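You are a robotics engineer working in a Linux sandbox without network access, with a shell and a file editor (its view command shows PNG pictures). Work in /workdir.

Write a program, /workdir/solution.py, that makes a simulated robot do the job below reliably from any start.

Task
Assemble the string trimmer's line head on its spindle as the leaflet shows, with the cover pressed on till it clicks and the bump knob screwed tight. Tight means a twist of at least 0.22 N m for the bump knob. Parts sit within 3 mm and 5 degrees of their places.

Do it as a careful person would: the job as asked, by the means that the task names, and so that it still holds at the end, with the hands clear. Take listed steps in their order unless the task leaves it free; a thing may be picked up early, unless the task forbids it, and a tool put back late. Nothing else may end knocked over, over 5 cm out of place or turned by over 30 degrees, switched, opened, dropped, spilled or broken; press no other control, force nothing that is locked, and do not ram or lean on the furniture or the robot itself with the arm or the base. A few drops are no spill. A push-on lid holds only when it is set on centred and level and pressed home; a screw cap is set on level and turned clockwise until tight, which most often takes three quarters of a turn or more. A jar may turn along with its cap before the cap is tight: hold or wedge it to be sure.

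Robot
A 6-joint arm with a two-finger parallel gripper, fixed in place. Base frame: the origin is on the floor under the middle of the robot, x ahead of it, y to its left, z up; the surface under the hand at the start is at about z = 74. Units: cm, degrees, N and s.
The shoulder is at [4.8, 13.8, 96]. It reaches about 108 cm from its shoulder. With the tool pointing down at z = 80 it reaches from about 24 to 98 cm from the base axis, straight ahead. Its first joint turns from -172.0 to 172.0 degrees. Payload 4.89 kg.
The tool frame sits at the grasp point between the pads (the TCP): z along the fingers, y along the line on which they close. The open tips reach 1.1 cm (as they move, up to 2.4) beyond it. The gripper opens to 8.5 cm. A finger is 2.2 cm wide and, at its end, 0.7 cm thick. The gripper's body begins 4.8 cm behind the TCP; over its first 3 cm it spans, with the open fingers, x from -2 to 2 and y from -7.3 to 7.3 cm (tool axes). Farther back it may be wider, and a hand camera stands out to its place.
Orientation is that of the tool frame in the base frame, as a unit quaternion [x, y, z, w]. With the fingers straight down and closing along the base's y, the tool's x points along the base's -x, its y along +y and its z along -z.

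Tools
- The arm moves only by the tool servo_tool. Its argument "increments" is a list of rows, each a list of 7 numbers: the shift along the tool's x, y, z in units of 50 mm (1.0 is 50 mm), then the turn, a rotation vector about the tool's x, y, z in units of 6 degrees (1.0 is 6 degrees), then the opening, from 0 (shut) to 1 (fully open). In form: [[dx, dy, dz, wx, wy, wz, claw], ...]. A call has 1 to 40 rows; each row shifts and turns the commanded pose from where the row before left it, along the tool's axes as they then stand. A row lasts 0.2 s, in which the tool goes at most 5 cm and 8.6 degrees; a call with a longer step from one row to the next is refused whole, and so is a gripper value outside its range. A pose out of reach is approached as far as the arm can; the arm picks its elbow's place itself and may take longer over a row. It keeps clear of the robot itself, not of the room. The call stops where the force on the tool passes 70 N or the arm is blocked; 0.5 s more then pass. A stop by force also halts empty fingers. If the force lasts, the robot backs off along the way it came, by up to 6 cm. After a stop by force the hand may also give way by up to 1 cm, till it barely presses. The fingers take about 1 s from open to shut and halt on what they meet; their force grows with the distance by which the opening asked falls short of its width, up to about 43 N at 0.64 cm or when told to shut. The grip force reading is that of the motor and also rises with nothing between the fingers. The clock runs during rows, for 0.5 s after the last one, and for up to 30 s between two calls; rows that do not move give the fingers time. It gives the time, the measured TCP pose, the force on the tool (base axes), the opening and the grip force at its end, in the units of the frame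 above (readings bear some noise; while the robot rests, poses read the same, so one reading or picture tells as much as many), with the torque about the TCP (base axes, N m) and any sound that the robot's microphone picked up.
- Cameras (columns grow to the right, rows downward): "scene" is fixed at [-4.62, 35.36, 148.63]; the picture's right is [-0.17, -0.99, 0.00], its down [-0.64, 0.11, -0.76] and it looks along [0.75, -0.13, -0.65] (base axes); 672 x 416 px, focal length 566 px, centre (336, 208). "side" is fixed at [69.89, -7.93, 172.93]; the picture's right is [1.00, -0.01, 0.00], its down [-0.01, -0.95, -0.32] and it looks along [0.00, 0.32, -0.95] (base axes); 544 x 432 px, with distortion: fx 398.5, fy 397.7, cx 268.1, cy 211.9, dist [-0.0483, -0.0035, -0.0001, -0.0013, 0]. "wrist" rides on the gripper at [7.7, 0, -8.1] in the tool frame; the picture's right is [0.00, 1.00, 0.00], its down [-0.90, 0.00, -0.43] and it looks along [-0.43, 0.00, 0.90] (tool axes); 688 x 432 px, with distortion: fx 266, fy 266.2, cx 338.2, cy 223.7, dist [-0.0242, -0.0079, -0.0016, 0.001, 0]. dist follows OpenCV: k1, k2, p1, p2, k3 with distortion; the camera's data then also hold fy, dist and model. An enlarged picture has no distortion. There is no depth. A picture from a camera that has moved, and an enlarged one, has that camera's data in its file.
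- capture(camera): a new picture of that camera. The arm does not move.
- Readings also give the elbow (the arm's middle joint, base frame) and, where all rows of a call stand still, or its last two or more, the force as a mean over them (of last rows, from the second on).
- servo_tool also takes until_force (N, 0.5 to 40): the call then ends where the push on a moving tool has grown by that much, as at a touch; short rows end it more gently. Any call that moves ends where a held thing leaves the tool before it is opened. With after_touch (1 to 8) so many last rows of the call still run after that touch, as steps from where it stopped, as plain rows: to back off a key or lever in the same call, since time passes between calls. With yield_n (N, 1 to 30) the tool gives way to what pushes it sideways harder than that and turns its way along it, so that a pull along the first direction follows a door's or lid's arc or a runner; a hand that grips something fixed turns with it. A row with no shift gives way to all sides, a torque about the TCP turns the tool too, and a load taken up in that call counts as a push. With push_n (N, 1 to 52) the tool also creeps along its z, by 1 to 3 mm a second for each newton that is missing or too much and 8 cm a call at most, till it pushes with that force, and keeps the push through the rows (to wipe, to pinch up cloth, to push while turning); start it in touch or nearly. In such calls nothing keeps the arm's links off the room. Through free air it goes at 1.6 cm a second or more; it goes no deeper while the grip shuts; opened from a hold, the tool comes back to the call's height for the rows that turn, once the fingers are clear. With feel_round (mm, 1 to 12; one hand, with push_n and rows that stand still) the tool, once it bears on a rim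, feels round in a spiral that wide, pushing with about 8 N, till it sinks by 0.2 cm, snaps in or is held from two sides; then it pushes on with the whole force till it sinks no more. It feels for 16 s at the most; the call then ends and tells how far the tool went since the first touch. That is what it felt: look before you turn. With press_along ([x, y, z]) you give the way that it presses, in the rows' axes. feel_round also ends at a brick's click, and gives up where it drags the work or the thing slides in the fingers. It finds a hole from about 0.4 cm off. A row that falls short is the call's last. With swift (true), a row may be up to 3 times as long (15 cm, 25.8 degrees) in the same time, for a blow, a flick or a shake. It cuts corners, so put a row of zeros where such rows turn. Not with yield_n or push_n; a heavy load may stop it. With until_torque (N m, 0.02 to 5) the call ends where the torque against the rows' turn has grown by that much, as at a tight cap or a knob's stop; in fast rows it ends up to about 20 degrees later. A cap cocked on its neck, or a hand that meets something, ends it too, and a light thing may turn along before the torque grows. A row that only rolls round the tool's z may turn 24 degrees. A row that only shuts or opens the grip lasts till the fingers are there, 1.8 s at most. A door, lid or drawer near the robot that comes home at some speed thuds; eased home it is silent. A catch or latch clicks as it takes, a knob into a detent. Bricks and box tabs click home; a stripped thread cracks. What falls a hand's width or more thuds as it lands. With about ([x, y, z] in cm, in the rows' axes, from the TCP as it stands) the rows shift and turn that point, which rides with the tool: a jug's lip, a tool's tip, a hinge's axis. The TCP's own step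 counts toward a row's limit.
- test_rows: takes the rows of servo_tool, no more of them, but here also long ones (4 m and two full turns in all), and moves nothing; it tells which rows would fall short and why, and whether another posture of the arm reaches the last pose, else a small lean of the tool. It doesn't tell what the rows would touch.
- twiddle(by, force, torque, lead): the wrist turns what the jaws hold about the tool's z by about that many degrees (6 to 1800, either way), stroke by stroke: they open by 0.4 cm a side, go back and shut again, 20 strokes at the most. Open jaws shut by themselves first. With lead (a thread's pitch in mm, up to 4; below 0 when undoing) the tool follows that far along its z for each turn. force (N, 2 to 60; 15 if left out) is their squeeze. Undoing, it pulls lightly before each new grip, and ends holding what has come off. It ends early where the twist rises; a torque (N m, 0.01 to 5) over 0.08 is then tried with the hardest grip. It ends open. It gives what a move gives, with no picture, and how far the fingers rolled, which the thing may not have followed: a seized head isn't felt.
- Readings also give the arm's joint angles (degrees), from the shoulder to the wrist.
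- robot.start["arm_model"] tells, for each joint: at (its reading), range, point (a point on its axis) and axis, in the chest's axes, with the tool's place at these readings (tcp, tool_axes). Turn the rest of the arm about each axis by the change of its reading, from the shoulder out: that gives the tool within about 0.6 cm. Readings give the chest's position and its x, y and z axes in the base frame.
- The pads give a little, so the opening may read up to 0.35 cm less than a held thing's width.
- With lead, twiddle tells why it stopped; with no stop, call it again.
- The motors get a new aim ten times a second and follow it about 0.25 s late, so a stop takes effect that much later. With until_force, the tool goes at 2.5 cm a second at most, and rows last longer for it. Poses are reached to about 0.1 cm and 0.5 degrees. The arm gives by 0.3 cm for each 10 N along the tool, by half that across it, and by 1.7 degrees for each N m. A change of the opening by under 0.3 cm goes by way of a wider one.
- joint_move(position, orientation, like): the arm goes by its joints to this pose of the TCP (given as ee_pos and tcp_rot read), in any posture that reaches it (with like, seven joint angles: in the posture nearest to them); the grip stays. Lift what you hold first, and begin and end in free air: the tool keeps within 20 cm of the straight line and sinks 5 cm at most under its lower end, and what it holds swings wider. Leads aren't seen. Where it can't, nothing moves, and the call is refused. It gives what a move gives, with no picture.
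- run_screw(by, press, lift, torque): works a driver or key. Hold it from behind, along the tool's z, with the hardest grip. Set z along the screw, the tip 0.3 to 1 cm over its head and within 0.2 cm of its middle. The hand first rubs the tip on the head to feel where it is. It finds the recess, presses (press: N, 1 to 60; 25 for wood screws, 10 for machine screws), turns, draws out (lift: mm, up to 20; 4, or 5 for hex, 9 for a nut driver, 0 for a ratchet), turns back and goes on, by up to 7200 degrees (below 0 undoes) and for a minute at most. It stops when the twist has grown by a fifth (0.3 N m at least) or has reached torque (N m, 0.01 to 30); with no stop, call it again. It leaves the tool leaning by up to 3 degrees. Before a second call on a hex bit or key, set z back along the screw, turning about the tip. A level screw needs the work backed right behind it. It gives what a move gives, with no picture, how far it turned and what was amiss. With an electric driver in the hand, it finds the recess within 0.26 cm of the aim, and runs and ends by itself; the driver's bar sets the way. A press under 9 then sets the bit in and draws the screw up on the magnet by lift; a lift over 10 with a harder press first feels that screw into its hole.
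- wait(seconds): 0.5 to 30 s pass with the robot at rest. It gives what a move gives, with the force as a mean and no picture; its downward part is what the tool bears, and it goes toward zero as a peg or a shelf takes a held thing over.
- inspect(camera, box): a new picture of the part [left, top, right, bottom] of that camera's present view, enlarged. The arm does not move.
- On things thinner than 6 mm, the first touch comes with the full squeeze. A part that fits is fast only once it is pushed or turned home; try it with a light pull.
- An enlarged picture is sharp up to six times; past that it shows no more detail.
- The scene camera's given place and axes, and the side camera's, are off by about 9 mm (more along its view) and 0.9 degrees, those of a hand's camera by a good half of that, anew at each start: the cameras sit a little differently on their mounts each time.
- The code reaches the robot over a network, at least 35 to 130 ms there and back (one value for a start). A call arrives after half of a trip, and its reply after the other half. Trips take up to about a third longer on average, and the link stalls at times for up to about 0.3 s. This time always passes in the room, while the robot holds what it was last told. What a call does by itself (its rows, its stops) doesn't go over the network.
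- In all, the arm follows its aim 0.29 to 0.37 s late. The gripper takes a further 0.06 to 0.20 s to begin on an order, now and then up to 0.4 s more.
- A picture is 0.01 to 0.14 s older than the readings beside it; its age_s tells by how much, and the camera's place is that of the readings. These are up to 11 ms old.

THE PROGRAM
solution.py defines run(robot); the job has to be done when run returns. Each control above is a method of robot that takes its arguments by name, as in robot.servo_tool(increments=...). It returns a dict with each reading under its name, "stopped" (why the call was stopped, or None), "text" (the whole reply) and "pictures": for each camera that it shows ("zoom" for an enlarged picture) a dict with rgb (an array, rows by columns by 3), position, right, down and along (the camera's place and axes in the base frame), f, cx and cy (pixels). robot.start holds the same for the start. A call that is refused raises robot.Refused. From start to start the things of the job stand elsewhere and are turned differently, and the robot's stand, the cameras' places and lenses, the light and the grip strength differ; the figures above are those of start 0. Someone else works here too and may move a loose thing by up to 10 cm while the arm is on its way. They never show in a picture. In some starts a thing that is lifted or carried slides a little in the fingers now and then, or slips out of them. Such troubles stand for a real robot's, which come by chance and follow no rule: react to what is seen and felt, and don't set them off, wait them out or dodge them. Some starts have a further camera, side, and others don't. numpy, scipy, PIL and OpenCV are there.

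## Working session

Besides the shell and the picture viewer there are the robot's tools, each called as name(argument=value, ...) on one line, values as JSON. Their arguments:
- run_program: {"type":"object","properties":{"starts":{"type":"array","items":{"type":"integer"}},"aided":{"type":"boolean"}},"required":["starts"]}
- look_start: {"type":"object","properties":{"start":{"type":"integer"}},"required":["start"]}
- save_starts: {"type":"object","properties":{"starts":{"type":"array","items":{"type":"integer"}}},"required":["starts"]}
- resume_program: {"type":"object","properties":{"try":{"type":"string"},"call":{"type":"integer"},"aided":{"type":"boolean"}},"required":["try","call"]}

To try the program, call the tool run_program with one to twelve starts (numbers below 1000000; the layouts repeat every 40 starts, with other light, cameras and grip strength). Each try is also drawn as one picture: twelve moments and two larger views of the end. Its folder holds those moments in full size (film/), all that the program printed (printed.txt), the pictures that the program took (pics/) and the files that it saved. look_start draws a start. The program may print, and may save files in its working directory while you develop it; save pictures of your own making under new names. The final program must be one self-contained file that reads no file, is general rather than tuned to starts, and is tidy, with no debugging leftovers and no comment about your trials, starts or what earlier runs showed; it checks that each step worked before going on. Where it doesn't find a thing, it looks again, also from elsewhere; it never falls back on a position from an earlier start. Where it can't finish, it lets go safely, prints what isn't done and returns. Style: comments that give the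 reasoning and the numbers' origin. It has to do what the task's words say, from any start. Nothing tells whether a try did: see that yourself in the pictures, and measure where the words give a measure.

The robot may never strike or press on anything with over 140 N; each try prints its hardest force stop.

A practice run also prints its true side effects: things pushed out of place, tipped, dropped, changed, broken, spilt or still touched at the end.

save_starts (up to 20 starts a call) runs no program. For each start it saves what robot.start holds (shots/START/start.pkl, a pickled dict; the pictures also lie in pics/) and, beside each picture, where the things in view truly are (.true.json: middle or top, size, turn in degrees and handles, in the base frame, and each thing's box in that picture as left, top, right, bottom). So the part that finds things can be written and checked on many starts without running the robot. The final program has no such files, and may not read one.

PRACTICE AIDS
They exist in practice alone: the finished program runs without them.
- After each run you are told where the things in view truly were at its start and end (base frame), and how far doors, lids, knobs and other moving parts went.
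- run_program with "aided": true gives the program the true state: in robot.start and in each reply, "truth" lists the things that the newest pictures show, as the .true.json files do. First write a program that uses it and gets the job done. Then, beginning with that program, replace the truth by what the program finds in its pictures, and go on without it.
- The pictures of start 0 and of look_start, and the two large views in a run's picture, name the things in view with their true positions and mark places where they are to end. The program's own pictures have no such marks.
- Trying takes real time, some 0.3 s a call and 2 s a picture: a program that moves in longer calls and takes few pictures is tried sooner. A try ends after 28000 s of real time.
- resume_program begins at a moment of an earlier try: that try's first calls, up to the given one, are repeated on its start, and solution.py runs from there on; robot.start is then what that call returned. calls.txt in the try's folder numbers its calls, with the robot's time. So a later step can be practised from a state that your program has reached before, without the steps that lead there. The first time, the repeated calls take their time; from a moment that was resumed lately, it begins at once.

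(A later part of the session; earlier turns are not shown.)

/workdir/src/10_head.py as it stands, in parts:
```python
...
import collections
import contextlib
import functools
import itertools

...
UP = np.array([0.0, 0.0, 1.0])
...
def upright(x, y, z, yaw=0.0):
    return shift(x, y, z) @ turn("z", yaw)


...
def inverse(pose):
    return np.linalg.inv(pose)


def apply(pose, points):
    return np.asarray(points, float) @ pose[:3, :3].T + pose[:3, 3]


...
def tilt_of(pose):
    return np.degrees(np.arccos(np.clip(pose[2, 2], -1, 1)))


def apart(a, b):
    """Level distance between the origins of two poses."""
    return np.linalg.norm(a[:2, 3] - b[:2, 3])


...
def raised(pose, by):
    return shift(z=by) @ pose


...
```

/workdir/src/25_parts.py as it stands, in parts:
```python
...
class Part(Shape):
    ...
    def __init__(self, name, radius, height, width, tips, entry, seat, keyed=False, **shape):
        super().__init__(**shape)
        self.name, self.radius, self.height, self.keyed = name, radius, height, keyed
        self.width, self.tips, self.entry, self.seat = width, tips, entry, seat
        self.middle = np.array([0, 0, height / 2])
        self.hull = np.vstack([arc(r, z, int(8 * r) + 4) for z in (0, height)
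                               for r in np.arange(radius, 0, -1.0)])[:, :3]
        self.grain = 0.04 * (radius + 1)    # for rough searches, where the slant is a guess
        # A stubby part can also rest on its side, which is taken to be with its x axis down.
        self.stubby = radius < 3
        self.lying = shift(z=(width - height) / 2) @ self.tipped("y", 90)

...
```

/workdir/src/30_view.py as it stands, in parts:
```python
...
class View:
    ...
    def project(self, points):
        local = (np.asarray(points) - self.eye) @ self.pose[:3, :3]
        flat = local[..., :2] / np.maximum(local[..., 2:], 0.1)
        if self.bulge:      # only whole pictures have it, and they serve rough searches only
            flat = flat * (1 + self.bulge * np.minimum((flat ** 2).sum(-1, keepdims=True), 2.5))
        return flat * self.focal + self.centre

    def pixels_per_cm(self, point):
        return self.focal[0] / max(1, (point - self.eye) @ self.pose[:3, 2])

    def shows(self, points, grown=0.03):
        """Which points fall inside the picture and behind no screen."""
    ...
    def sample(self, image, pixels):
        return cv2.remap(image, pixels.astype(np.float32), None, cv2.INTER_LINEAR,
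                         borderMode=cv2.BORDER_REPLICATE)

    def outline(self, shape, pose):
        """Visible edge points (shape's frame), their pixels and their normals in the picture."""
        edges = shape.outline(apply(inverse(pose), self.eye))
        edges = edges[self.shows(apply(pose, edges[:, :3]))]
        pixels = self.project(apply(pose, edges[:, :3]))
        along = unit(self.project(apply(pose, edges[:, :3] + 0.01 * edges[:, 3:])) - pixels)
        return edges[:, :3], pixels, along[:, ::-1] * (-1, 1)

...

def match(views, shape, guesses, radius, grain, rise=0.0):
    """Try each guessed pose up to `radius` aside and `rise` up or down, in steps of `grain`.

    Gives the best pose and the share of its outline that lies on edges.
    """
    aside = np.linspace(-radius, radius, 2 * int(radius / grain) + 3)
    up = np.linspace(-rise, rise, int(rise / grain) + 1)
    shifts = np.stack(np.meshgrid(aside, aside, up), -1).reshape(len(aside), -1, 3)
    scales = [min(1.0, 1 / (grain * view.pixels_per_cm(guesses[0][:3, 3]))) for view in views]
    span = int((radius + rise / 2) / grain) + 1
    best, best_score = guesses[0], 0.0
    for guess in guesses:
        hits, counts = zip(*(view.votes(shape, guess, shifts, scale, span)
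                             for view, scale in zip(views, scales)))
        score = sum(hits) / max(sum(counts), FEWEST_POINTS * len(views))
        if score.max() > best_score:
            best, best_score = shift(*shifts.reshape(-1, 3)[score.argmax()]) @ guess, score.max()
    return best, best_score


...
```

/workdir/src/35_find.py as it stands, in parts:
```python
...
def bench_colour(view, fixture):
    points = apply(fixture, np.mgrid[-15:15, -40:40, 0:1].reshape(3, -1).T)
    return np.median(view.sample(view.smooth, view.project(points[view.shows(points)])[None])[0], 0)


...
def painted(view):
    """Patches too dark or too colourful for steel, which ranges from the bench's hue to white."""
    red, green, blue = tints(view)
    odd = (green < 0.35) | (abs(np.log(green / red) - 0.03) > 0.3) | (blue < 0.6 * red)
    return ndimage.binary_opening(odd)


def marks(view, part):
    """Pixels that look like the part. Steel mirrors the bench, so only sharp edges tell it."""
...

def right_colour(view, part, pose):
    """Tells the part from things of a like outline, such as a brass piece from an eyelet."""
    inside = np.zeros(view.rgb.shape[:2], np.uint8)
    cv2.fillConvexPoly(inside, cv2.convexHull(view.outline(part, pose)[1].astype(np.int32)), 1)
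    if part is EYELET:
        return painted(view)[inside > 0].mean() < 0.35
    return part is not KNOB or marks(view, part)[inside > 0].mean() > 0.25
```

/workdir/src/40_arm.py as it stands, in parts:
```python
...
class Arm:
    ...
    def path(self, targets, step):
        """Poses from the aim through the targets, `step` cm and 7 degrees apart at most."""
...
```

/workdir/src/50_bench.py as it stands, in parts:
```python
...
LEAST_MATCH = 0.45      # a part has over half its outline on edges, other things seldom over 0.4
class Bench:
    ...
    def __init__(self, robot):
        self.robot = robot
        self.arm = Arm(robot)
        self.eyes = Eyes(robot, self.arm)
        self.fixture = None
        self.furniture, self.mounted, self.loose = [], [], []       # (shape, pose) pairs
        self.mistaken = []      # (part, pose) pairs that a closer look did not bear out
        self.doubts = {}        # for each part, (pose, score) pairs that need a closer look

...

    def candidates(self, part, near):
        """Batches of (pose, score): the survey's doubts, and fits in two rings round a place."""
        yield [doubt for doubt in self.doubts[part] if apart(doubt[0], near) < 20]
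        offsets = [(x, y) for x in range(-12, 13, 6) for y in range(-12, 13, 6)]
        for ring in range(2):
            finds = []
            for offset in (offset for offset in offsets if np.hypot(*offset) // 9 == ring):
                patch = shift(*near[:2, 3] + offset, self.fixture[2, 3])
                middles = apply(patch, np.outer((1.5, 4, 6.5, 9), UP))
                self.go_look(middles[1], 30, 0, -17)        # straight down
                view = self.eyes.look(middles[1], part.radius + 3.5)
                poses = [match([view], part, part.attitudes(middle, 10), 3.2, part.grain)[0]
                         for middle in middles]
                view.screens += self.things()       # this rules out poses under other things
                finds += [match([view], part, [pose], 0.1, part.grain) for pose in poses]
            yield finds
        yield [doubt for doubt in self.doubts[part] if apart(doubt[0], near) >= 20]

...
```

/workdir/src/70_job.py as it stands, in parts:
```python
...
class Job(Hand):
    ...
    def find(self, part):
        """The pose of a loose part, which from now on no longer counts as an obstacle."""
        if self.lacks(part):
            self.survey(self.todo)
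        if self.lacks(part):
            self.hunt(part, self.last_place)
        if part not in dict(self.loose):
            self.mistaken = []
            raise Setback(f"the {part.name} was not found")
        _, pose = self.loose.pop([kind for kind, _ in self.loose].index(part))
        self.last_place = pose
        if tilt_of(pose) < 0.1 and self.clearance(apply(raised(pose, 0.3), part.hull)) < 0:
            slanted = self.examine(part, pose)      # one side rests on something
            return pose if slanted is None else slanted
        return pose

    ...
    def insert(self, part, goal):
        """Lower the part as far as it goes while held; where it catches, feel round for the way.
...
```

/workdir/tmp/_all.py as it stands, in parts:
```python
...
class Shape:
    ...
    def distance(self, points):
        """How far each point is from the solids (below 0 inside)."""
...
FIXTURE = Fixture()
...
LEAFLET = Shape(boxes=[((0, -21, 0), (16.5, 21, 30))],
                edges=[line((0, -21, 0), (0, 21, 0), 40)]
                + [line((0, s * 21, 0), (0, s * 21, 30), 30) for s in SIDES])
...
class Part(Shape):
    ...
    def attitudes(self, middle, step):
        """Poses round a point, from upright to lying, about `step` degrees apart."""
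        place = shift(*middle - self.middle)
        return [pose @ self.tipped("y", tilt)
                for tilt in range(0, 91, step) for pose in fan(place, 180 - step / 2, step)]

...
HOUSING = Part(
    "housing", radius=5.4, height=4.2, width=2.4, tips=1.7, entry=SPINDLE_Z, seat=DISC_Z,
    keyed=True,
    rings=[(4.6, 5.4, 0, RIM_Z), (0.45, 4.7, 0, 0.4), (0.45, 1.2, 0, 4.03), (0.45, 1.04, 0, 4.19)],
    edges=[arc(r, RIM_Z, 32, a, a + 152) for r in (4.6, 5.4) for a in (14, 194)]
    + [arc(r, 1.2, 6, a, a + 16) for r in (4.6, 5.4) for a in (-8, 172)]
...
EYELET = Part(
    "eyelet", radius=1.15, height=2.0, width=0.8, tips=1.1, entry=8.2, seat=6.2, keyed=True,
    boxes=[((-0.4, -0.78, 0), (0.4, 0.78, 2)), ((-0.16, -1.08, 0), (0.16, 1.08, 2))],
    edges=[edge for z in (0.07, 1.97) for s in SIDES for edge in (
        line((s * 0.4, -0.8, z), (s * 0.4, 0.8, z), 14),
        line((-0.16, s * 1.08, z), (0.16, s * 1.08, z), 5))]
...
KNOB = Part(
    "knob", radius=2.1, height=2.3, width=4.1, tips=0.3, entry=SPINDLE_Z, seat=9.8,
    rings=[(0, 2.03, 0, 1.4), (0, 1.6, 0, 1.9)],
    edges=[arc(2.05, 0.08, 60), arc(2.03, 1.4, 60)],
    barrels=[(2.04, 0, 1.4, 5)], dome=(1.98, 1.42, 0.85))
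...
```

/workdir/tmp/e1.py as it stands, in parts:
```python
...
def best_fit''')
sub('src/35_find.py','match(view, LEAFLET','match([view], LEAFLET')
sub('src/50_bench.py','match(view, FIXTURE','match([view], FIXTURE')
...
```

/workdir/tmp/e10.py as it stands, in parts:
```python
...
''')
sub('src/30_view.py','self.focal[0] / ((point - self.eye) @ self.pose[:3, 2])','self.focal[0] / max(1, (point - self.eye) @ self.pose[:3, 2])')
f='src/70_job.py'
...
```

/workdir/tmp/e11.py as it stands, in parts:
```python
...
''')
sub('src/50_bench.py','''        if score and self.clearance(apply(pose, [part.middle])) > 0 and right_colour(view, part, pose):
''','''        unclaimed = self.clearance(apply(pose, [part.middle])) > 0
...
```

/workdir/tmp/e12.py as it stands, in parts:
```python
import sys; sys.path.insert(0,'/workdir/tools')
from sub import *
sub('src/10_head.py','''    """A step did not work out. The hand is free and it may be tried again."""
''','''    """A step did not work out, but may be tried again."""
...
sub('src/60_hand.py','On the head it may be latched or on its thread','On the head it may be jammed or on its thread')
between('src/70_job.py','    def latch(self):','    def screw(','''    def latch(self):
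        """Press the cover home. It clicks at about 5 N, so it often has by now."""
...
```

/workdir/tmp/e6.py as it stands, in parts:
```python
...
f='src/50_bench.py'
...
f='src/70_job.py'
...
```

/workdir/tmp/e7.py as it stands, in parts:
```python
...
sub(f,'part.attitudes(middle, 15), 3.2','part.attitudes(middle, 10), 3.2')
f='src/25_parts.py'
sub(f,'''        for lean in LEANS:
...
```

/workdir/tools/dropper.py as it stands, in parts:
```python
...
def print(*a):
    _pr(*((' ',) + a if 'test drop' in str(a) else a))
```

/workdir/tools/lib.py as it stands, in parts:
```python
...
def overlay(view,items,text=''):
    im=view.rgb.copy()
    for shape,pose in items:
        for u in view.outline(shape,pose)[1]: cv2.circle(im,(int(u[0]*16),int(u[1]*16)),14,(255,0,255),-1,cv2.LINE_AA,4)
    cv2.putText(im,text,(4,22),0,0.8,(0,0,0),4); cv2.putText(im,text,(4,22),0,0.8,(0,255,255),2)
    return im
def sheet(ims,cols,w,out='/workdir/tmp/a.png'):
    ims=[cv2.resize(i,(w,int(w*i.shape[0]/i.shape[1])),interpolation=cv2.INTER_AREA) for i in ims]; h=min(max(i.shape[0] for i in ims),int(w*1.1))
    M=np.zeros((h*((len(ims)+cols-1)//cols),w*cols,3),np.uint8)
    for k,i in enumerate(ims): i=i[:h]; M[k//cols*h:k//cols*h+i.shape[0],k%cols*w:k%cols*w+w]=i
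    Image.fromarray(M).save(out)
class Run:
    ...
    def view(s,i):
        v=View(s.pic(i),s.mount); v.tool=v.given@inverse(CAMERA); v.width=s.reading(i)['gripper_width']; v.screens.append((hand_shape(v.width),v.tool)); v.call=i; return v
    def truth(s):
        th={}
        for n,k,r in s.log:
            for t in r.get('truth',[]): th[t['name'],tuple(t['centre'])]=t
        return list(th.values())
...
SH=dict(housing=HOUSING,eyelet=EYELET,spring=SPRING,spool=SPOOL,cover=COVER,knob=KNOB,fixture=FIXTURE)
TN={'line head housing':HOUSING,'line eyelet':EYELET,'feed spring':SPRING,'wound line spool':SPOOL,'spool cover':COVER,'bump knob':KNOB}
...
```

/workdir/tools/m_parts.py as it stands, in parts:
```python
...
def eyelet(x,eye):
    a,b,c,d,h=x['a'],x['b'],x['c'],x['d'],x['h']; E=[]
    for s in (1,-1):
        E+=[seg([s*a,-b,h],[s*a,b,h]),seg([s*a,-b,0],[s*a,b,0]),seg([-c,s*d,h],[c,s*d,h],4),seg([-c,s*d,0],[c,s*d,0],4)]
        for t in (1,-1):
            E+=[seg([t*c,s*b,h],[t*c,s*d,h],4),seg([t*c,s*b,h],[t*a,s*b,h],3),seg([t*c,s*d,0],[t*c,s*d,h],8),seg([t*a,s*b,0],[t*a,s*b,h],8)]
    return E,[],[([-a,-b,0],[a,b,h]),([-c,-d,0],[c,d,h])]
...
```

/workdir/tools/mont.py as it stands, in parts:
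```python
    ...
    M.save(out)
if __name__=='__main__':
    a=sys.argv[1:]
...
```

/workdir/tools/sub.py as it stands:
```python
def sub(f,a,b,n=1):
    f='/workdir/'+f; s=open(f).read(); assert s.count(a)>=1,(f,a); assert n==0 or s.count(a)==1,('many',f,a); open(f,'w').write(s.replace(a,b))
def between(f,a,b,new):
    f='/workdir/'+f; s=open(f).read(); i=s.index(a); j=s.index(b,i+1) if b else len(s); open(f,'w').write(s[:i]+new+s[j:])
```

View /workdir/runs/036_start121/film.png

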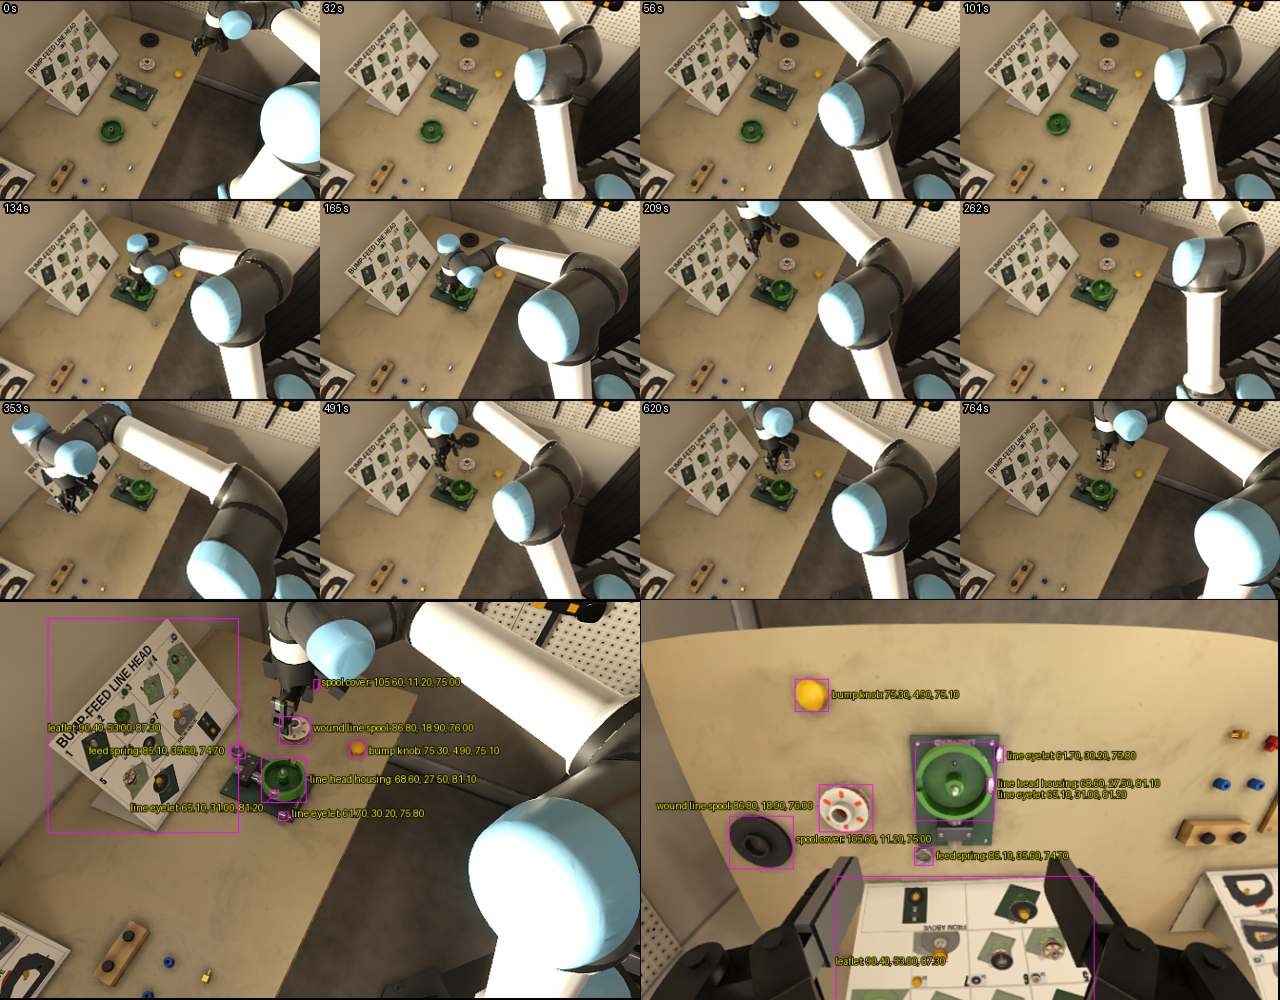

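```bash
cd /workdir && cat > tmp/e13.py <<'EOF'
import sys; sys.path.insert(0,'/workdir/tools')
from sub import *
sub('src/30_view.py','''def match(views, shape, guesses, radius, grain, rise=0.0):
    """Try each guessed pose up to `radius` aside and `rise` up or down, in steps of `grain`.

    Gives the best pose and the share of its outline that lies on edges.
''','''def match(views, shape, guesses, radius, grain, rise=0.0, allows=None):
    """Try each guessed pose up to `radius` aside and `rise` up or down, in steps of `grain`.

    `allows` may rule out shifts. Gives the best pose and the share of its outline on edges.
''')
sub('src/30_view.py','''    best, best_score = guesses[0], 0.0
''','''    allowed = allows(shifts) if allows else 1
    best, best_score = guesses[0], 0.0
''')
sub('src/30_view.py','score = sum(hits) / max(','score = allowed * sum(hits) / max(')
between('src/35_find.py','def right_colour(',None,'''def right_colour(view, part, pose):
    """Tells the part from things of a like outline, such as a brass piece from an eyelet."""
    inside, pixels = np.zeros(view.rgb.shape[:2], np.uint8), view.outline(part, pose)[1]
    if len(pixels) < 3:
        return False
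    cv2.fillConvexPoly(inside, cv2.convexHull(pixels.astype(np.int32)), 1)
    if part is EYELET:
        return painted(view)[inside > 0].mean() < 0.35
    return part is not KNOB or marks(view, part)[inside > 0].mean() > 0.25


def rough_fit(view, part, middle, things):
    """The best pose, at any slant, within 3.2 cm of a point and at its height; and its score."""
    screened = copy.copy(view)
    screened.screens = view.screens + things
    alike = (marks(view, part) if part is KNOB else ~painted(view)) | (not part.stubby)
    across = int(1.6 * part.radius * view.pixels_per_cm(middle))
    alike = cv2.blur(alike.astype(np.float32), (across, across))

    def allows(shifts):
        """Not under other things, nor where a small part's colour is lacking."""
        points = middle + shifts
        shown = screened.shows(points.reshape(-1, 3) + UP).reshape(points.shape[:2])
        return shown & (view.sample(alike, view.project(points)) > 0.12)

    pose, score = match([view], part, part.attitudes(middle, 10), 3.2, part.grain, allows=allows)
    return match([screened], part, [pose], 0.1, part.grain) if score else (pose, 0.0)

''')
sub('src/50_bench.py','''                poses = [match([view], part, part.attitudes(middle, 10), 3.2, part.grain)[0]
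                         for middle in middles]
                view.screens += self.things()       # this rules out poses under other things
                finds += [match([view], part, [pose], 0.1, part.grain) for pose in poses]
''','''                finds += [rough_fit(view, part, middle, self.things()) for middle in middles]
''')
sub('src/10_head.py','import contextlib\n','import contextlib\nimport copy\n')
EOF
python tmp/e13.py; cat > tools/t_cand.py <<'EOF'
import sys; sys.path.insert(0,'/workdir/tools')
from lib import *
from multiprocessing import Pool
def one(d):
    try: r=Run(d)
    except Exception as e: return ''
    ev=[e for e in r.ev if e['kind']=='match' and ('candidates' in e['where'])]
    if not ev: return ''
    out=[]
    fur=[e for e in r.ev if e['kind']=='leaflet'][0]['furniture']
    things=list(zip((FIXTURE,LEAFLET),fur))+[(HOUSING,r.fix@upright(0,0,5,90))]
    full=[i for i in r.pics if r.log[i][0]=='inspect' and r.log[i][1]['box']==[0,0,688,432]]
    v=r.view(full[-1]); v.screens+=things; bc=bench_colour(v,r.fix)
    calls=sorted({e['calls'][0] for e in ev}); calls=[c for c in calls if c<calls[0]+20]
    finds=[]
    for c in calls:
        es=[e for e in ev if e['calls'][0]==c]; part=SH[es[0]['shape']]; v=r.view(c); v.bench_colour=bc
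        m=apply(es[0]['guess'],part.middle)
        for z in (1.5,4,6.5,9):
            p,s=rough_fit(v,part,np.r_[m[:2],r.fix[2,3]+z],things); finds.append((s,p,s>0 and right_colour(v,part,p),c))
    finds.sort(key=lambda f:-f[0])
    T=[apply(inverse(r.fix),t['centre']).round(1).tolist()+[t['tilt']] for t in r.truth() if TN.get(t['name']) is part]
    ok=[apply(inverse(r.fix)@e['pose'],part.middle).round(1).tolist()+[round(float(e['score']),2)] for e in r.ev if e['kind']=='match' and 'examine' in e['where'] and e['score']>0.7][-1:]
    out.append('%s %s truth %s ok %s'%(r.name,part.name,T[-3:],ok))
    out.append('   '+' '.join('%s%.2f%s'%(str(apply(inverse(r.fix)@p,part.middle).round(0).astype(int).tolist()).replace(' ',''),s,'' if k else 'x') for s,p,k,c in finds[:9] if s))
    return '\n'.join(out)
if __name__=='__main__':
    ds=[d for p in sys.argv[1:] for d in sorted(glob.glob('/workdir/runs/'+p))]
    with Pool(4) as P:
        for o in P.imap(one,ds):
            if o: print(o,flush=True)
EOF
nproc; time OMP_NUM_THREADS=1 timeout 560 python tools/t_cand.py '036_start121' '02[7-9]*' '03[01]*'
```

```text
2
036_start121 eyelet truth [[-0.1, 5.0, 9.7, 0], [0.0, 4.9, 8.2, 0], [-0.1, 4.9, 7.3, 0]] ok []
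   [-2,5,9]0.54x [2,-5,9]0.48x [-2,-5,9]0.48x [-5,-3,6]0.39 [-6,0,9]0.36 [-5,1,4]0.35 [-6,0,6]0.34 [-6,-1,4]0.34 [1,-6,2]0.32
027_start55 eyelet truth [[-0.1, 5.0, 7.3, 0], [0.1, -5.0, 8.2, 0], [0.1, -4.9, 7.3, 0]] ok [[5.6, 3.5, 1.7, 0.72]]
   [6,3,2]0.74 [5,4,4]0.64 [10,2,9]0.60 [12,0,9]0.60 [0,5,9]0.57x [0,-5,9]0.56x [0,-5,9]0.56x [8,0,4]0.56 [12,0,7]0.56
030_start56 spring truth [[0.7, -1.9, 7.1, 90]] ok []
   [7,1,9]0.70 [-2,7,6]0.67 [-2,7,9]0.67 [3,-7,2]0.66 [3,-7,4]0.66 [-2,6,2]0.65 [2,-7,9]0.65 [3,-7,6]0.65 [-2,7,4]0.65
real	0m35.110s
user	1m5.840s
sys	0m0.526s
```

```bash
cd /workdir && cat > tmp/t.py <<'EOF'
import sys; sys.path.insert(0,'/workdir/tools')
from lib import *
r=Run('036_start121')
ev=[e for e in r.ev if e['kind']=='match' and ('candidates' in e['where'])]
calls=sorted({e['calls'][0] for e in ev})
for c in calls:
    e=[e for e in ev if e['calls'][0]==c][0]
    print(c, apply(inverse(r.fix)@e['guess'],EYELET.middle).round(1), end='; ')
ims=[]
for e in r.ev:
    if e['kind']=='refine' and 'identify' in e['where'] and e['shape']=='eyelet' and 126<e['calls'][0]<226:
        q=apply(inverse(r.fix)@e['pose'],EYELET.middle)
        if abs(q[1])<12: print(e['calls'],q.round(1),round(e['match'],2),round(e['score'],2),round(tilt_of(e['pose'])))
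EOF
python tmp/t.py
```

```text
367 [-13.1  -5.2   1.5]; 369 [-8.9 -1.   1.5]; 371 [-4.7  3.3  1.5]; 373 [-8.9 -9.5  1.5]; 375 [-4.7 -5.2  1.5]; 377 [-0.4 -1.   1.5]; 379 [ -4.7 -13.7   1.5]; 381 [-0.4 -9.5  1.5]; 383 [ 3.8 -5.2  1.5]; [157] [16.3 -4.3  1. ] 0.25 0.33 0
[157] [16.1 -3.   0.4] 0.27 0.29 90
[160] [23.6 10.9  1. ] 0.28 0.43 0
[160] [24.4  9.8  0.4] 0.39 0.45 90
[161] [24.5 -6.6  1. ] 0.35 0.42 0
[161] [25.1 -6.8  0.4] 0.41 0.44 90
[162] [24.1  3.1  1. ] 0.33 0.28 0
[162] [24.5  3.1  0.4] 0.43 0.44 90
[163] [24.   0.3  1. ] 0.25 0.2 0
[163] [24.6 -0.1  0.4] 0.29 0.39 90
[167] [ 24.2 -10.2   1. ] 0.3 0.37 0
[167] [ 25.  -11.    0.4] 0.31 0.46 90
[178] [23.5 10.1  1. ] 0.26 0.38 0
[178] [24.3  9.6  0.4] 0.29 0.41 90
[179] [-21.    7.8   1. ] 0.16 0.17 0
[179] [-20.4   7.2   0.4] 0.24 0.19 90
[180] [23.5 -3.9  1. ] 0.25 0.25 0
[180] [24.9 -2.8  0.4] 0.28 0.46 90
[184] [-20.3  -9.6   1. ] 0.19 0.23 0
[184] [-20.5  -9.7   0.4] 0.24 0.29 90
[188] [24.6 -9.2  1. ] 0.33 0.39 0
[188] [25.2 -8.7  0.4] 0.37 0.42 90
[192] [17.4 -4.4  1. ] 0.24 0.38 0
[192] [16.1 -3.3  0.4] 0.24 0.31 90
[198] [24.   1.3  1. ] 0.29 0.32 0
[198] [25.3  0.6  0.4] 0.33 0.92 90
[199] [24.   3.2  1. ] 0.26 0.3 0
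[199] [24.5  3.3  0.4] 0.36 0.54 90
[200] [23.6 11.2  1. ] 0.26 0.35 0
[200] [24.3  8.6  0.4] 0.36 0.57 90
[218] [-6.1 -6.2  1. ] 0.32 0.37 0
[218] [-4.6 -6.4  0.4] 0.39 0.42 90
```

```bash
cd /workdir && grep -h "examine" runs/02[5-9]*/verbose.txt runs/03*/verbose.txt | awk '{s=$NF; sub(/\]/,"",s); if (s+0>0.38) print}' | cut -c1-130; sed -n '/def examine/,$p' src/50_bench.py | head -60
```

```text
[127] examine eyelet [5.6 3.4 1.5] t0 -> [5.6 3.5 1.7] t1 [0.57, 0.65, 0.92, 0.7, 0.82, 0.72]
[105]    examine spring [27.8 -1.4  1.7] t90 -> [27.1 -0.8 -0.1] t48 [0.48, 0.51, 0.57, 0.51, 0.41]
[390]    examine spring [27.7 -1.6  1.7] t90 -> [27.2 -0.7 -0.1] t47 [0.49, 0.51, 0.56, 0.46, 0.41]
[400]    examine spring [11.1 43.6  1.7] t90 -> [11.3 43.7  1.4] t91 [0.43, 0.47, 0.46, 0.4, 0.4]
[428] examine spring [ 0.6 -2.2  5. ] t90 -> [ 0.7 -1.9  7. ] t89 [0.54, 0.56, 0.91, 0.82, 0.67]
[19] examine cover [  8.  -12.1   1. ] t0 -> [  7.9 -12.1   1.3] t4 [0.78, 0.76, 0.88, 0.85, 0.79]
[165] examine cover [-11.3   0.2   1. ] t0 -> [-11.4   0.3   0.9] t0 [0.79, 0.78, 0.95, 0.92, 0.86]
[108] examine eyelet [-6.3 -5.7  1. ] t0 -> [-6.3 -5.7  0.9] t0 [0.7, 0.73, 0.96, 0.77, 0.79, 0.77]
[234] examine eyelet [-6.1 -6.2  1. ] t0 -> [-4.6 -6.2  0.1] t69 [0.32, 0.51, 0.73, 0.52, 0.55, 0.48]
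[463] examine eyelet [-5.8 -0.7  4. ] t0 -> [-5.1 -0.7  3.1] t18 [0.4, 0.46, 0.63, 0.49, 0.53, 0.47]
[240] examine eyelet [  0.2 -11.    0.4] t90 -> [  0.3 -11.    0.4] t88 [0.64, 0.75, 0.97, 0.85, 0.79, 0.83]
[346] examine eyelet [ -7.5 -12.3   0.4] t90 -> [ -7.6 -12.3   0.4] t91 [0.61, 0.75, 0.96, 0.83, 0.82, 0.79]
[541] examine cover [-0.3 -0.3  6.5] t20 -> [ 0.1 -0.4  9.1] t8 [0.72, 0.62, 0.54, 0.43, 0.52]
[206] examine cover [-0.5  0.1  6.5] t30 -> [0.  0.  8.7] t0 [0.68, 0.65, 0.89, 0.92, 0.81]
[460]    examine knob [ 5.7 -7.8  1.5] t90 -> [ 6.8 -7.  -1.3] t91 [0.21, 0.41, 0.5, 0.42, 0.42]
    def examine(self, part, guess):
        """The part's pose at whatever height and slant, from five sides; None if it isn't there."""
        middle, views = apply(guess, part.middle), []
        for swing, lean in ((0, -17), (-45, 8), (-45, -42), (45, -42), (45, 8)):
            self.go_look(middle, 27, swing, lean)
            views.append(self.eyes.look(middle, part.radius + 2, self.things()))
        pose = guess
        for step, radius, rise in ((15, 1, 3), (10, 0.4, 0.4)):
            guesses = part.attitudes(apply(pose, part.middle), step)
            pose, _ = match(views, part, guesses, radius, part.grain, rise)
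        pose, _ = refine(views, part, pose, (0.5, 0.5, 0.5, 8, 8, 0), (0.5, 0.25, 0.12), pose)
        if part.keyed:
            guesses = [pose @ turn("z", angle) for angle in range(-90, 90, 6)]
            pose, _ = match(views, part, guesses, 0.1, 0.06)
        pose, _ = refine(views, part, pose, (0.3, 0.3, 0.3, 5, 5, 5 * part.keyed), axes=pose)
        return pose if match(views, part, [pose], 0.03, 0.06)[1] > LEAST_MATCH else None

    def candidates(self, part, near):
        """Batches of (pose, score): the survey's doubts, and fits in two rings round a place."""
        yield [doubt for doubt in self.doubts[part] if apart(doubt[0], near) < 20]
        offsets = [(x, y) for x in range(-12, 13, 6) for y in range(-12, 13, 6)]
        for ring in range(2):
            finds = []
            for offset in (offset for offset in offsets if np.hypot(*offset) // 9 == ring):
                patch = shift(*near[:2, 3] + offset, self.fixture[2, 3])
                middles = apply(patch, np.outer((1.5, 4, 6.5, 9), UP))
                self.go_look(middles[1], 30, 0, -17)        # straight down
                view = self.eyes.look(middles[1], part.radius + 3.5)
                finds += [rough_fit(view, part, middle, self.things()) for middle in middles]
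            yield finds
        yield [doubt for doubt in self.doubts[part] if apart(doubt[0], near) >= 20]

    def hunt(self, part, near):
        """Seek a part that may have toppled, or fallen on or against something."""
        for finds in self.candidates(part, near):
            tried = []
            for guess, _ in sorted(finds, key=lambda find: -find[1]):
                middle = apply(guess, part.middle)
                if len(tried) < 8 and all(np.linalg.norm(middle - at) > 1 for at in tried):
                    tried.append(middle)
                    pose = self.examine(part, guess)
                    if pose is not None:
                        return self.loose.append((part, pose))
```

```bash
cd /workdir && cat > tmp/e14.py <<'EOF'
import sys; sys.path.insert(0,'/workdir/tools')
from sub import *
sub('src/50_bench.py','''        return pose if match(views, part, [pose], 0.03, 0.06)[1] > LEAST_MATCH else None
''','''        least = LEAST_MATCH + 0.11 * part.stubby    # at a free slant, small outlines fit more
        return pose if match(views, part, [pose], 0.03, 0.06)[1] > least else None
''')
sub('src/50_bench.py','''        """Batches of (pose, score): the survey's doubts, and fits in two rings round a place."""
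''','''        """Batches of (pose, score): the spindle, the survey's doubts, two rings round a place."""
        if apart(near, self.fixture) < 10 and part is not EYELET:
            yield [(raised(self.fixture, part.seat), 1)]
''')
between('src/35_find.py','def rough_fit(',None,'''def rough_fit(view, part, middle, things):
    """The best pose, at any slant, within 3.2 cm of a point and at its height; and its score."""
    screened = copy.copy(view)
    screened.screens = view.screens + things
    alike = (marks(view, part) if part is KNOB else ~painted(view)) | (not part.stubby)
    alike, across = alike.astype(np.float32), int(1.6 * part.radius * view.pixels_per_cm(middle))

    def allows(shifts):
        """Not under other things, nor where a small part's colour is lacking."""
        points = middle + shifts
        shown = screened.shows(points.reshape(-1, 3) + UP).reshape(points.shape[:2])
        return shown & (view.sample(cv2.blur(alike, (across, across)), view.project(points)) > 0.12)

    pose, score = match([view], part, part.attitudes(middle, 10), 3.2, part.grain, allows=allows)
    if score:
        pose, score = match([screened], part, [pose], 0.1, part.grain)
    return pose, score * view.sample(alike, view.project(apply(pose, part.core))[None]).mean()

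''')
sub('src/25_parts.py','''        self.grain = 0.04''','''        grid = np.mgrid[-1:1:24j, -1:1:24j, 0:1:6j].reshape(3, -1).T * (radius, radius, height)
        self.core = grid[self.distance(grid) < 0]
        self.grain = 0.04''')
sub('src/70_job.py','''        _, pose = self.loose.pop([kind for kind, _ in self.loose].index(part))
        self.last_place = pose
''','''        _, pose = self.loose.pop([kind for kind, _ in self.loose].index(part))
        self.last_place = pose
''')
EOF
python tmp/e14.py; time OMP_NUM_THREADS=1 timeout 560 python tools/t_cand.py '036_start12[14]' '02[7-9]*' '03[01]*'; python build.py devwrap dropper late
```

```text
036_start121 eyelet truth [[-0.1, 5.0, 9.7, 0], [0.0, 4.9, 8.2, 0], [-0.1, 4.9, 7.3, 0]] ok []
   [-6,-5,4]0.31 [-3,6,6]0.29 [-5,-3,6]0.29 [-6,-5,2]0.26 [-6,2,2]0.25 [-6,-8,6]0.24 [-5,1,4]0.24 [-6,-1,4]0.24 [1,-6,2]0.24
036_start124 cover truth [[0.0, -0.1, 10.7, 1], [-0.1, -0.1, 10.7, 1], [-0.1, -0.1, 8.7, 0]] ok [[-0.3, -0.6, 8.3, 0.72]]
   [0,0,9]0.67 [1,7,2]0.64 [5,6,9]0.61 [2,7,4]0.59 [1,-1,7]0.57 [5,6,6]0.56 [-5,-4,4]0.56 [-7,1,6]0.54 [3,7,2]0.54
027_start55 eyelet truth [[-0.1, 5.0, 7.3, 0], [0.1, -5.0, 8.2, 0], [0.1, -4.9, 7.3, 0]] ok [[5.6, 3.5, 1.7, 0.72]]
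   [6,3,2]0.74 [5,4,4]0.62 [10,2,9]0.60 [8,0,4]0.56 [12,0,7]0.56 [12,0,9]0.53 [6,0,9]0.53 [7,-7,2]0.47 [5,4,6]0.42
030_start56 spring truth [[0.7, -1.9, 7.1, 90]] ok []
   [3,7,6]0.56 [3,7,4]0.55 [3,7,9]0.55 [-2,6,2]0.54 [-6,4,2]0.54 [-2,7,4]0.53 [-2,7,6]0.52 [-3,6,6]0.52 [-3,6,9]0.52
1589 lines
real	0m48.860s
user	1m31.211s
sys	0m0.511s
```

run_program(starts=[121,127,128,129], aided=true)

```text
start 121: the program ran to its end; ended at 438 s after 265 calls; force stops 0; side effects: none; picture: runs/037_start121/film.png
truly, at the start (base frame, cm): line head housing middle [54.8, 46.6, 76.1], turned 44.0 degrees; line eyelet middle [51.9, 26.8, 75.0], turned 121.0 degrees; line eyelet middle [36.1, 43.3, 75.0], turned 43.0 degrees; feed spring middle [85.1, 35.6, 74.7], turned -28.0 degrees; wound line spool middle [86.8, 18.9, 76.0], turned 41.0 degrees; spool cover middle [105.6, 11.2, 75.0], turned 33.0 degrees; bump knob middle [75.3, 4.9, 75.1], turned 69.0 degrees
truly, at the end (base frame, cm): line head housing middle [68.5, 27.6, 81.1], turned -45.0 degrees; line eyelet middle [65.0, 31.1, 81.2], turned 134.0 degrees; line eyelet middle [72.1, 24.0, 81.2], turned -46.0 degrees; feed spring middle [68.5, 27.6, 80.1], turned -28.0 degrees; wound line spool middle [68.5, 27.5, 81.8], turned 40.0 degrees; spool cover middle [68.5, 27.6, 82.6], turned 48.0 degrees; bump knob middle [68.6, 27.6, 85.7], turned 59.0 degrees; leaflet middle [90.4, 53.0, 87.3], turned -42.0 degrees
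[90] DROP eyelet 13 14 [([-11.9, 34.1, 1.1], 0)]
[154] DROP spool 16 17 [([-0.1, 0.0, 7.9], 0)]
[210] DROP knob 18 19 [([-0.1, 0.0, 11.8], 0)]
[210] Trying again: the part slipped out of the fingers
[211] Trying again: the part slipped out of the fingers
[251] examine knob [ 0.  -0.  10.9] t0 -> [-0.  -0.  11.7] t0 [0.87, 0.9, 0.94, 0.73, 0.85]
[264] Gave up: the knob is stuck on the head. Not done: knob.
[265] cpu 49.3 calls 266 time 438.4

start 127: the program ran to its end; ended at 692 s after 404 calls; force stops 0; side effects: none; picture: runs/037_start127/film.png
truly, at the start (base frame, cm): line head housing middle [59.1, 27.8, 76.1], turned -87.0 degrees; line eyelet middle [50.5, 39.6, 75.0], turned -109.0 degrees; line eyelet middle [46.5, 51.7, 75.0], turned 50.0 degrees; feed spring middle [76.5, 41.7, 74.7], turned -141.0 degrees; wound line spool middle [87.7, -2.5, 76.0], turned -45.0 degrees; spool cover middle [86.5, 15.0, 75.0], turned -143.0 degrees; bump knob middle [76.2, 8.0, 75.1], turned -9.0 degrees
truly, at the end (base frame, cm): line head housing middle [75.6, 27.5, 81.1], turned -44.0 degrees; line eyelet middle [79.2, 24.1, 81.2], turned -45.0 degrees; line eyelet middle [72.0, 31.0, 81.2], turned 136.0 degrees; feed spring middle [75.7, 27.6, 80.1], turned 122.0 degrees; wound line spool middle [75.6, 27.6, 81.8], turned -35.0 degrees; spool cover middle [75.6, 27.5, 82.6], turned -150.0 degrees; bump knob middle [75.6, 27.5, 85.7], turned -8.0 degrees; leaflet middle [101.3, 42.4, 87.3], turned -59.0 degrees
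truly, parts that move: left bar clamp sliding jaw slides from 200 (shut) to -100 (open) mm: -0 at the start, -0 to -0 on the way, -0 at the end
[50] DROP housing 15 16 [([-0.0, -0.0, 7.6], 0)]
[58] Trying again: the housing is not seen in its place
[123] examine housing [-0.   0.   7.1] t0 -> [-0.   0.   7.6] t0 [0.61, 0.64, 0.91, 0.81, 0.93, 0.86]
[133] examine housing [-0.   0.   7.6] t0 -> [-0.   0.   7.6] t0 [0.61, 0.65, 0.9, 0.8, 0.95, 0.84]
[173] DROP eyelet 21 22 [([-9.2, 26.3, 1.0], 0)]
[221] Trying again: the spool is not where it was seen
[245] DROP spool 20 21 [([0.0, 0.0, 7.8], 0)]
[261] DROP cover 15 16 [([-0.0, -0.0, 8.7], 0)]
[261] Trying again: the part slipped out of the fingers
[306] examine cover [-0.   0.   8.6] t0 -> [-0.1  0.   8.7] t0 [0.65, 0.63, 0.88, 0.87, 0.81]
[316] examine cover [-0.   0.   8.7] t0 -> [-0.1  0.   8.6] t0 [0.64, 0.63, 0.87, 0.91, 0.82]
[352] DROP knob 16 17 [([0.1, -0.0, 11.7], 0)]
[352] Trying again: the part slipped out of the fingers
[353] Trying again: the part slipped out of the fingers
[392] examine knob [-0.   0.  10.9] t0 -> [ 0.   0.  11.6] t0 [0.87, 0.88, 0.98, 0.78, 0.85]
[403] Gave up: the knob is stuck on the head. Not done: knob.
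[404] cpu 126.3 calls 405 time 692.1

start 128: the program ran to its end; ended at 286 s after 192 calls; force stops 0; side effects: none; picture: runs/037_start128/film.png
truly, at the start (base frame, cm): line head housing middle [59.3, 43.3, 76.1], turned 67.0 degrees; line eyelet middle [46.7, 50.6, 75.0], turned -96.0 degrees; line eyelet middle [43.4, 47.0, 75.0], turned -162.0 degrees; feed spring middle [77.0, 20.7, 74.7], turned -150.0 degrees; wound line spool middle [83.0, 12.9, 76.0], turned -124.0 degrees; spool cover middle [60.4, 19.7, 75.0], turned 136.0 degrees; bump knob middle [88.0, 29.8, 75.1], turned -63.0 degrees
truly, at the end (base frame, cm): line head housing middle [68.6, 27.6, 81.1], turned 135.0 degrees; line eyelet middle [62.9, 9.6, 74.4], turned 177.0 degrees; line eyelet middle [65.1, 31.2, 81.2], turned 135.0 degrees; feed spring middle [77.0, 20.7, 74.7], turned -150.0 degrees; wound line spool middle [83.0, 12.9, 76.0], turned -124.0 degrees; spool cover middle [60.4, 19.7, 75.0], turned 136.0 degrees; bump knob middle [88.0, 29.8, 75.1], turned -63.0 degrees
[102] DROP eyelet 23 24 [([-16.8, -8.7, 0.5], 90)]
[111] Trying again: the eyelet is not seen in its place
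[158] Trying again: the eyelet is not where it was seen
[190] Gave up: the eyelet is not where it was seen. Not done: eyelet, spring, spool, cover, knob.
[192] cpu 58.0 calls 193 time 286.3

start 129: the program ran to its end; ended at 897 s after 364 calls; force stops 0; side effects: none; picture: runs/037_start129/film.png
truly, at the start (base frame, cm): line head housing middle [57.7, 51.9, 76.1], turned 42.0 degrees; line eyelet middle [47.7, 54.4, 75.0], turned -160.0 degrees; line eyelet middle [30.5, 44.8, 75.0], turned -180.0 degrees; feed spring middle [24.4, 50.5, 74.7], turned -42.0 degrees; wound line spool middle [86.4, 9.9, 76.0], turned 93.0 degrees; spool cover middle [67.7, 18.6, 75.0], turned 155.0 degrees; bump knob middle [74.8, 45.6, 75.1], turned 111.0 degrees
truly, at the end (base frame, cm): line head housing middle [61.5, 34.6, 81.1], turned -45.0 degrees; line eyelet middle [58.0, 38.2, 81.2], turned 135.0 degrees; line eyelet middle [65.0, 31.1, 81.2], turned 135.0 degrees; feed spring middle [61.6, 34.7, 80.1], turned -26.0 degrees; wound line spool middle [61.5, 34.7, 81.8], turned 95.0 degrees; spool cover middle [61.5, 34.6, 82.6], turned 148.0 degrees; bump knob middle [63.5, 6.2, 76.1], turned 137.0 degrees; leaflet middle [86.5, 57.6, 87.3], turned -49.0 degrees
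[55] DROP housing 17 18 [([-0.1, -0.0, 7.2], 0)]
[71] DROP eyelet 15 16 [([-15.0, 29.1, 1.1], 0)]
[108] DROP spring 26 27 [([-6.0, 14.3, 0.8], 0)]
[108] Trying again: the part slipped out of the fingers
[157] DROP spool 23 24 [([-0.2, 0.0, 7.9], 0)]
[175] DROP cover 15 16 [([-0.1, 0.1, 8.8], 0)]
[175] Trying again: the part slipped out of the fingers
[222] examine cover [0.  0.  8.6] t0 -> [-0.   0.1  8.7] t1 [0.67, 0.65, 0.87, 0.79, 0.78]
[254] examine knob [17.  -1.6  1.2] t0 -> [17.1 -1.5  1. ] t2 [0.89, 0.89, 0.99, 0.85, 0.86]
[263] Trying again: the part slipped out of the fingers
[275] Trying again: the knob is not where it was seen
[333] examine knob [ 15.1 -12.4   1.5] t10 -> [ 15.1 -12.5   2. ] t2 [0.89, 0.91, 0.93, 0.71, 0.84]
[362] Gave up: the knob did not get tight. Not done: knob.
[364] cpu 104.3 calls 365 time 896.5
```

```bash
cd /workdir && sed -n '/FIT knob/,$p' runs/037_start129/verbose.txt | cut -c1-200 | head -40; cat > tmp/t.py <<'EOF'
import sys; sys.path.insert(0,'/workdir/tools')
from lib import *
ims=[]
r=Run('037_start129')
for i,(n,k,x) in enumerate(r.log):
    for t in x.get('truth',[]):
        if t['name']=='bump knob' and i in (254,258,260,262,266,275,333,340): print(i,apply(inverse(r.fix),t['centre']).round(1),t['tilt'])
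def ev(r,lo,hi,where,shape):
    return [e for e in r.ev if e['kind']=='refine' and where in e['where'] and e['shape']==shape and lo<=e['calls'][0]<=hi]
for e in ev(r,255,280,'confirm','knob')[-3:]+ev(r,264,275,'identify','knob')[-2:]+ev(r,320,333,'examine','knob')[-1:]:
    ims.append(overlay(r.view(e['calls'][-1]),[(KNOB,e['pose'])],'%d %.2f %.2f t%.0f'%(e['calls'][0],e['match'],e['score'],tilt_of(e['pose']))))
r=Run('037_start128')
es=[e for e in ev(r,111,190,'identify','eyelet') if np.linalg.norm(apply(inverse(r.fix)@e['pose'],EYELET.middle)[:2]-(-16.8,-8.7))<3]
for e in es[:4]+ev(r,111,190,'confirm','eyelet')[-2:]:
    ims.append(overlay(r.view(e['calls'][0]),[(EYELET,e['pose'])],'%d %.2f %.2f t%.0f'%(e['calls'][0],e['match'],e['score'],tilt_of(e['pose']))))
sheet(ims,3,420)
EOF
python tmp/t.py; sed -n '/DROP/,$p' runs/037_start128/verbose.txt | grep -v "#" | cut -c1-160
```

```text
[244]  FIT knob
[254] examine knob [17.  -1.6  1.2] t0 -> [17.1 -1.5  1. ] t2 [0.89, 0.89, 0.99, 0.85, 0.86]
[254]    hold lean 2 swing -5 w 4.1 room 0.72 regrips 0
     #257 t444 servo {'until_force': 5} [74.6, 45.63, 78.96] F [0.1, -0.4, 0.2] w 6.12 {}
     #259 t446 servo {'until_force': 5} [74.71, 45.62, 76.35] F [0.6, 0.1, 0.2] w 6.12 {}
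     #263 t451 servo {} [70.57, 42.19, 84.1] F [-0.9, -0.5, 1.2] w 0.0 {'stopped': 'stopped in row 8: the held thing left the tool; the commanded pose is now the measured one'}
[263] Trying again: the part slipped out of the fingers
[264]  FIT knob
[271]    survey 7 calls knob(15,-13)
[271]    hold lean 0 swing 0 w 4.1 room 1.51 regrips 0
     #274 t473 servo {'until_force': 5} [81.08, 36.62, 79.09] F [0.0, 0.0, 0.2] w 6.14 {}
[275] Trying again: the knob is not where it was seen
[276]  FIT knob
[305]    survey 29 calls 
[333] examine knob [ 15.1 -12.4   1.5] t10 -> [ 15.1 -12.5   2. ] t2 [0.89, 0.91, 0.93, 0.71, 0.84]
[333]    hold lean 2 swing 5 w 4.1 room 1.87 regrips 0
     #336 t595 servo {'until_force': 5} [80.87, 36.35, 79.92] F [1.2, 0.7, -0.5] w 6.09 {}
     #338 t597 servo {'until_force': 5} [80.93, 36.36, 77.29] F [0.1, 0.2, 0.0] w 6.09 {}
[343]    watch knob h12.42 [ 0.  0. -0.] [-0.  0. -0.] [0.67, 0.62, 0.25, 0.73] 
     #344 t606 servo {'until_force': 5} [61.52, 34.62, 88.23] F [-0.3, 0.5, 0.2] w 4.17 {'stopped': "stopped in row 3: the force on the tool changed by as much as was asked; the commanded pose now lie
     #351 t614 servo {'until_force': 5} [61.44, 34.6, 86.91] F [1.1, -2.2, 21.6] w 4.04 {}
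[352]    watch knob h9.86 [-0.   -0.    0.55] [-0.  0. -0.] [0.48, 0.49, 0.55, 0.43] SLID
     #353 t618 servo {'push_n': 8} [61.33, 34.59, 86.93] F [-0.8, -0.1, 9.0] w 4.04 {}
     #354 t640 twidd {'by': 600, 'force': 30, 'torque': 0.35, 'lead': 1.25} [61.41, 34.49, 86.58] F [1.2, -0.7, -0.1] w 0.77 {'stopped': 'the grip shut on nothing', 'mean force': [0.33, -0.48, 0.0], '
     #356 t671 twidd {'by': 600, 'force': 30, 'torque': 0.35, 'lead': 1.25} [61.52, 34.63, 86.61] F [-0.1, -0.4, -0.4] w 1.4 {'stopped': 'it turns too hard, or the strokes slip, at about 0.17 N m', 'm
     #357 t717 twidd {'by': 600, 'force': 30, 'torque': 0.35, 'lead': 1.25} [61.51, 34.67, 86.64] F [-0.2, -0.6, -0.4] w 1.4 {'mean force': [-0.07, 0.12, 0.13], 'fingers rolled': 600.0, 'strokes': 4}
     #358 t756 twidd {'by': 600, 'force': 30, 'torque': 0.35, 'lead': 1.25} [61.51, 34.67, 86.65] F [0.9, 0.9, -0.1] w 1.45 {'stopped': 'it turns too hard, or the strokes slip, at about 0.20 N m', 'me
     #359 t784 twidd {'by': 600, 'force': 30, 'torque': 0.35, 'lead': 1.25} [61.53, 34.67, 86.61] F [0.9, 0.2, 1.1] w 1.45 {'stopped': 'it turns too hard, or the strokes slip, at about 0.25 N m', 'mea
     #360 t813 twidd {'by': 600, 'force': 30, 'torque': 0.35, 'lead': 1.25} [61.58, 34.71, 86.61] F [1.0, 0.1, -0.1] w 1.45 {'stopped': 'it turns too hard, or the strokes slip, at about 0.26 N m', 'me
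     #361 t864 twidd {'by': 600, 'force': 30, 'torque': 0.35, 'lead': 1.25} [61.5, 34.64, 86.59] F [-0.4, -0.2, 0.5] w 1.45 {'stopped': 'it turns too hard, or the strokes slip, at about 0.27 N m', 'me
     #362 t892 twidd {'by': 600, 'force': 30, 'torque': 0.35, 'lead': 1.25} [61.48, 34.62, 86.58] F [-0.3, -0.1, 0.0] w 1.45 {'stopped': 'it turns too hard, or the strokes slip, at about 0.22 N m', 'm
[362] Gave up: the knob did not get tight. Not done: knob.
[364] cpu 104.3 calls 365 time 896.5
254 [17.  -1.5  1.2] 0
258 [17.  -1.5  1.2] 0
260 [17.  -1.5  1.2] 0
262 [17.  -1.5  1.3] 0
266 [ 14.9 -12.4   1.2] 180
275 [ 14.9 -12.4   1.2] 180
333 [ 14.9 -12.4   1.2] 180
340 [ 14.9 -12.4   1.3] 180
[102] DROP eyelet 23 24 [([-16.8, -8.7, 0.5], 90)]
[111]    seat eyelet [ 0.06  0.05 -0.05] 0.52 False
[111] Trying again: the eyelet is not seen in its place
[111]  FIT eyelet
[146]    survey 35 calls cover(-11,0) spool(-0,-21) knob(15,-12) spring(1,-11) eyelet(-8,-5)
[156]    examine eyelet [-7.5 -4.9  1. ] t0 -> [-8.6 -4.6 -0.3] t6 [0.29, 0.36, 0.64, 0.36, 0.54, 0.39]
[156]    hold lean 0 swing 29 w 0.8 room 0.34 regrips 0
[158] Trying again: the eyelet is not where it was seen
[159]  FIT eyelet
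[188]    survey 29 calls cover(-11,0) spool(-0,-21) knob(15,-12) spring(1,-11) eyelet(-16,-9)
[188]    hold lean 0 swing -47 w 0.8 room 1.73 regrips 0
[190] Gave up: the eyelet is not where it was seen. Not done: eyelet, spring, spool, cover, knob.
[192] cpu 58.0 calls 193 time 286.3
```

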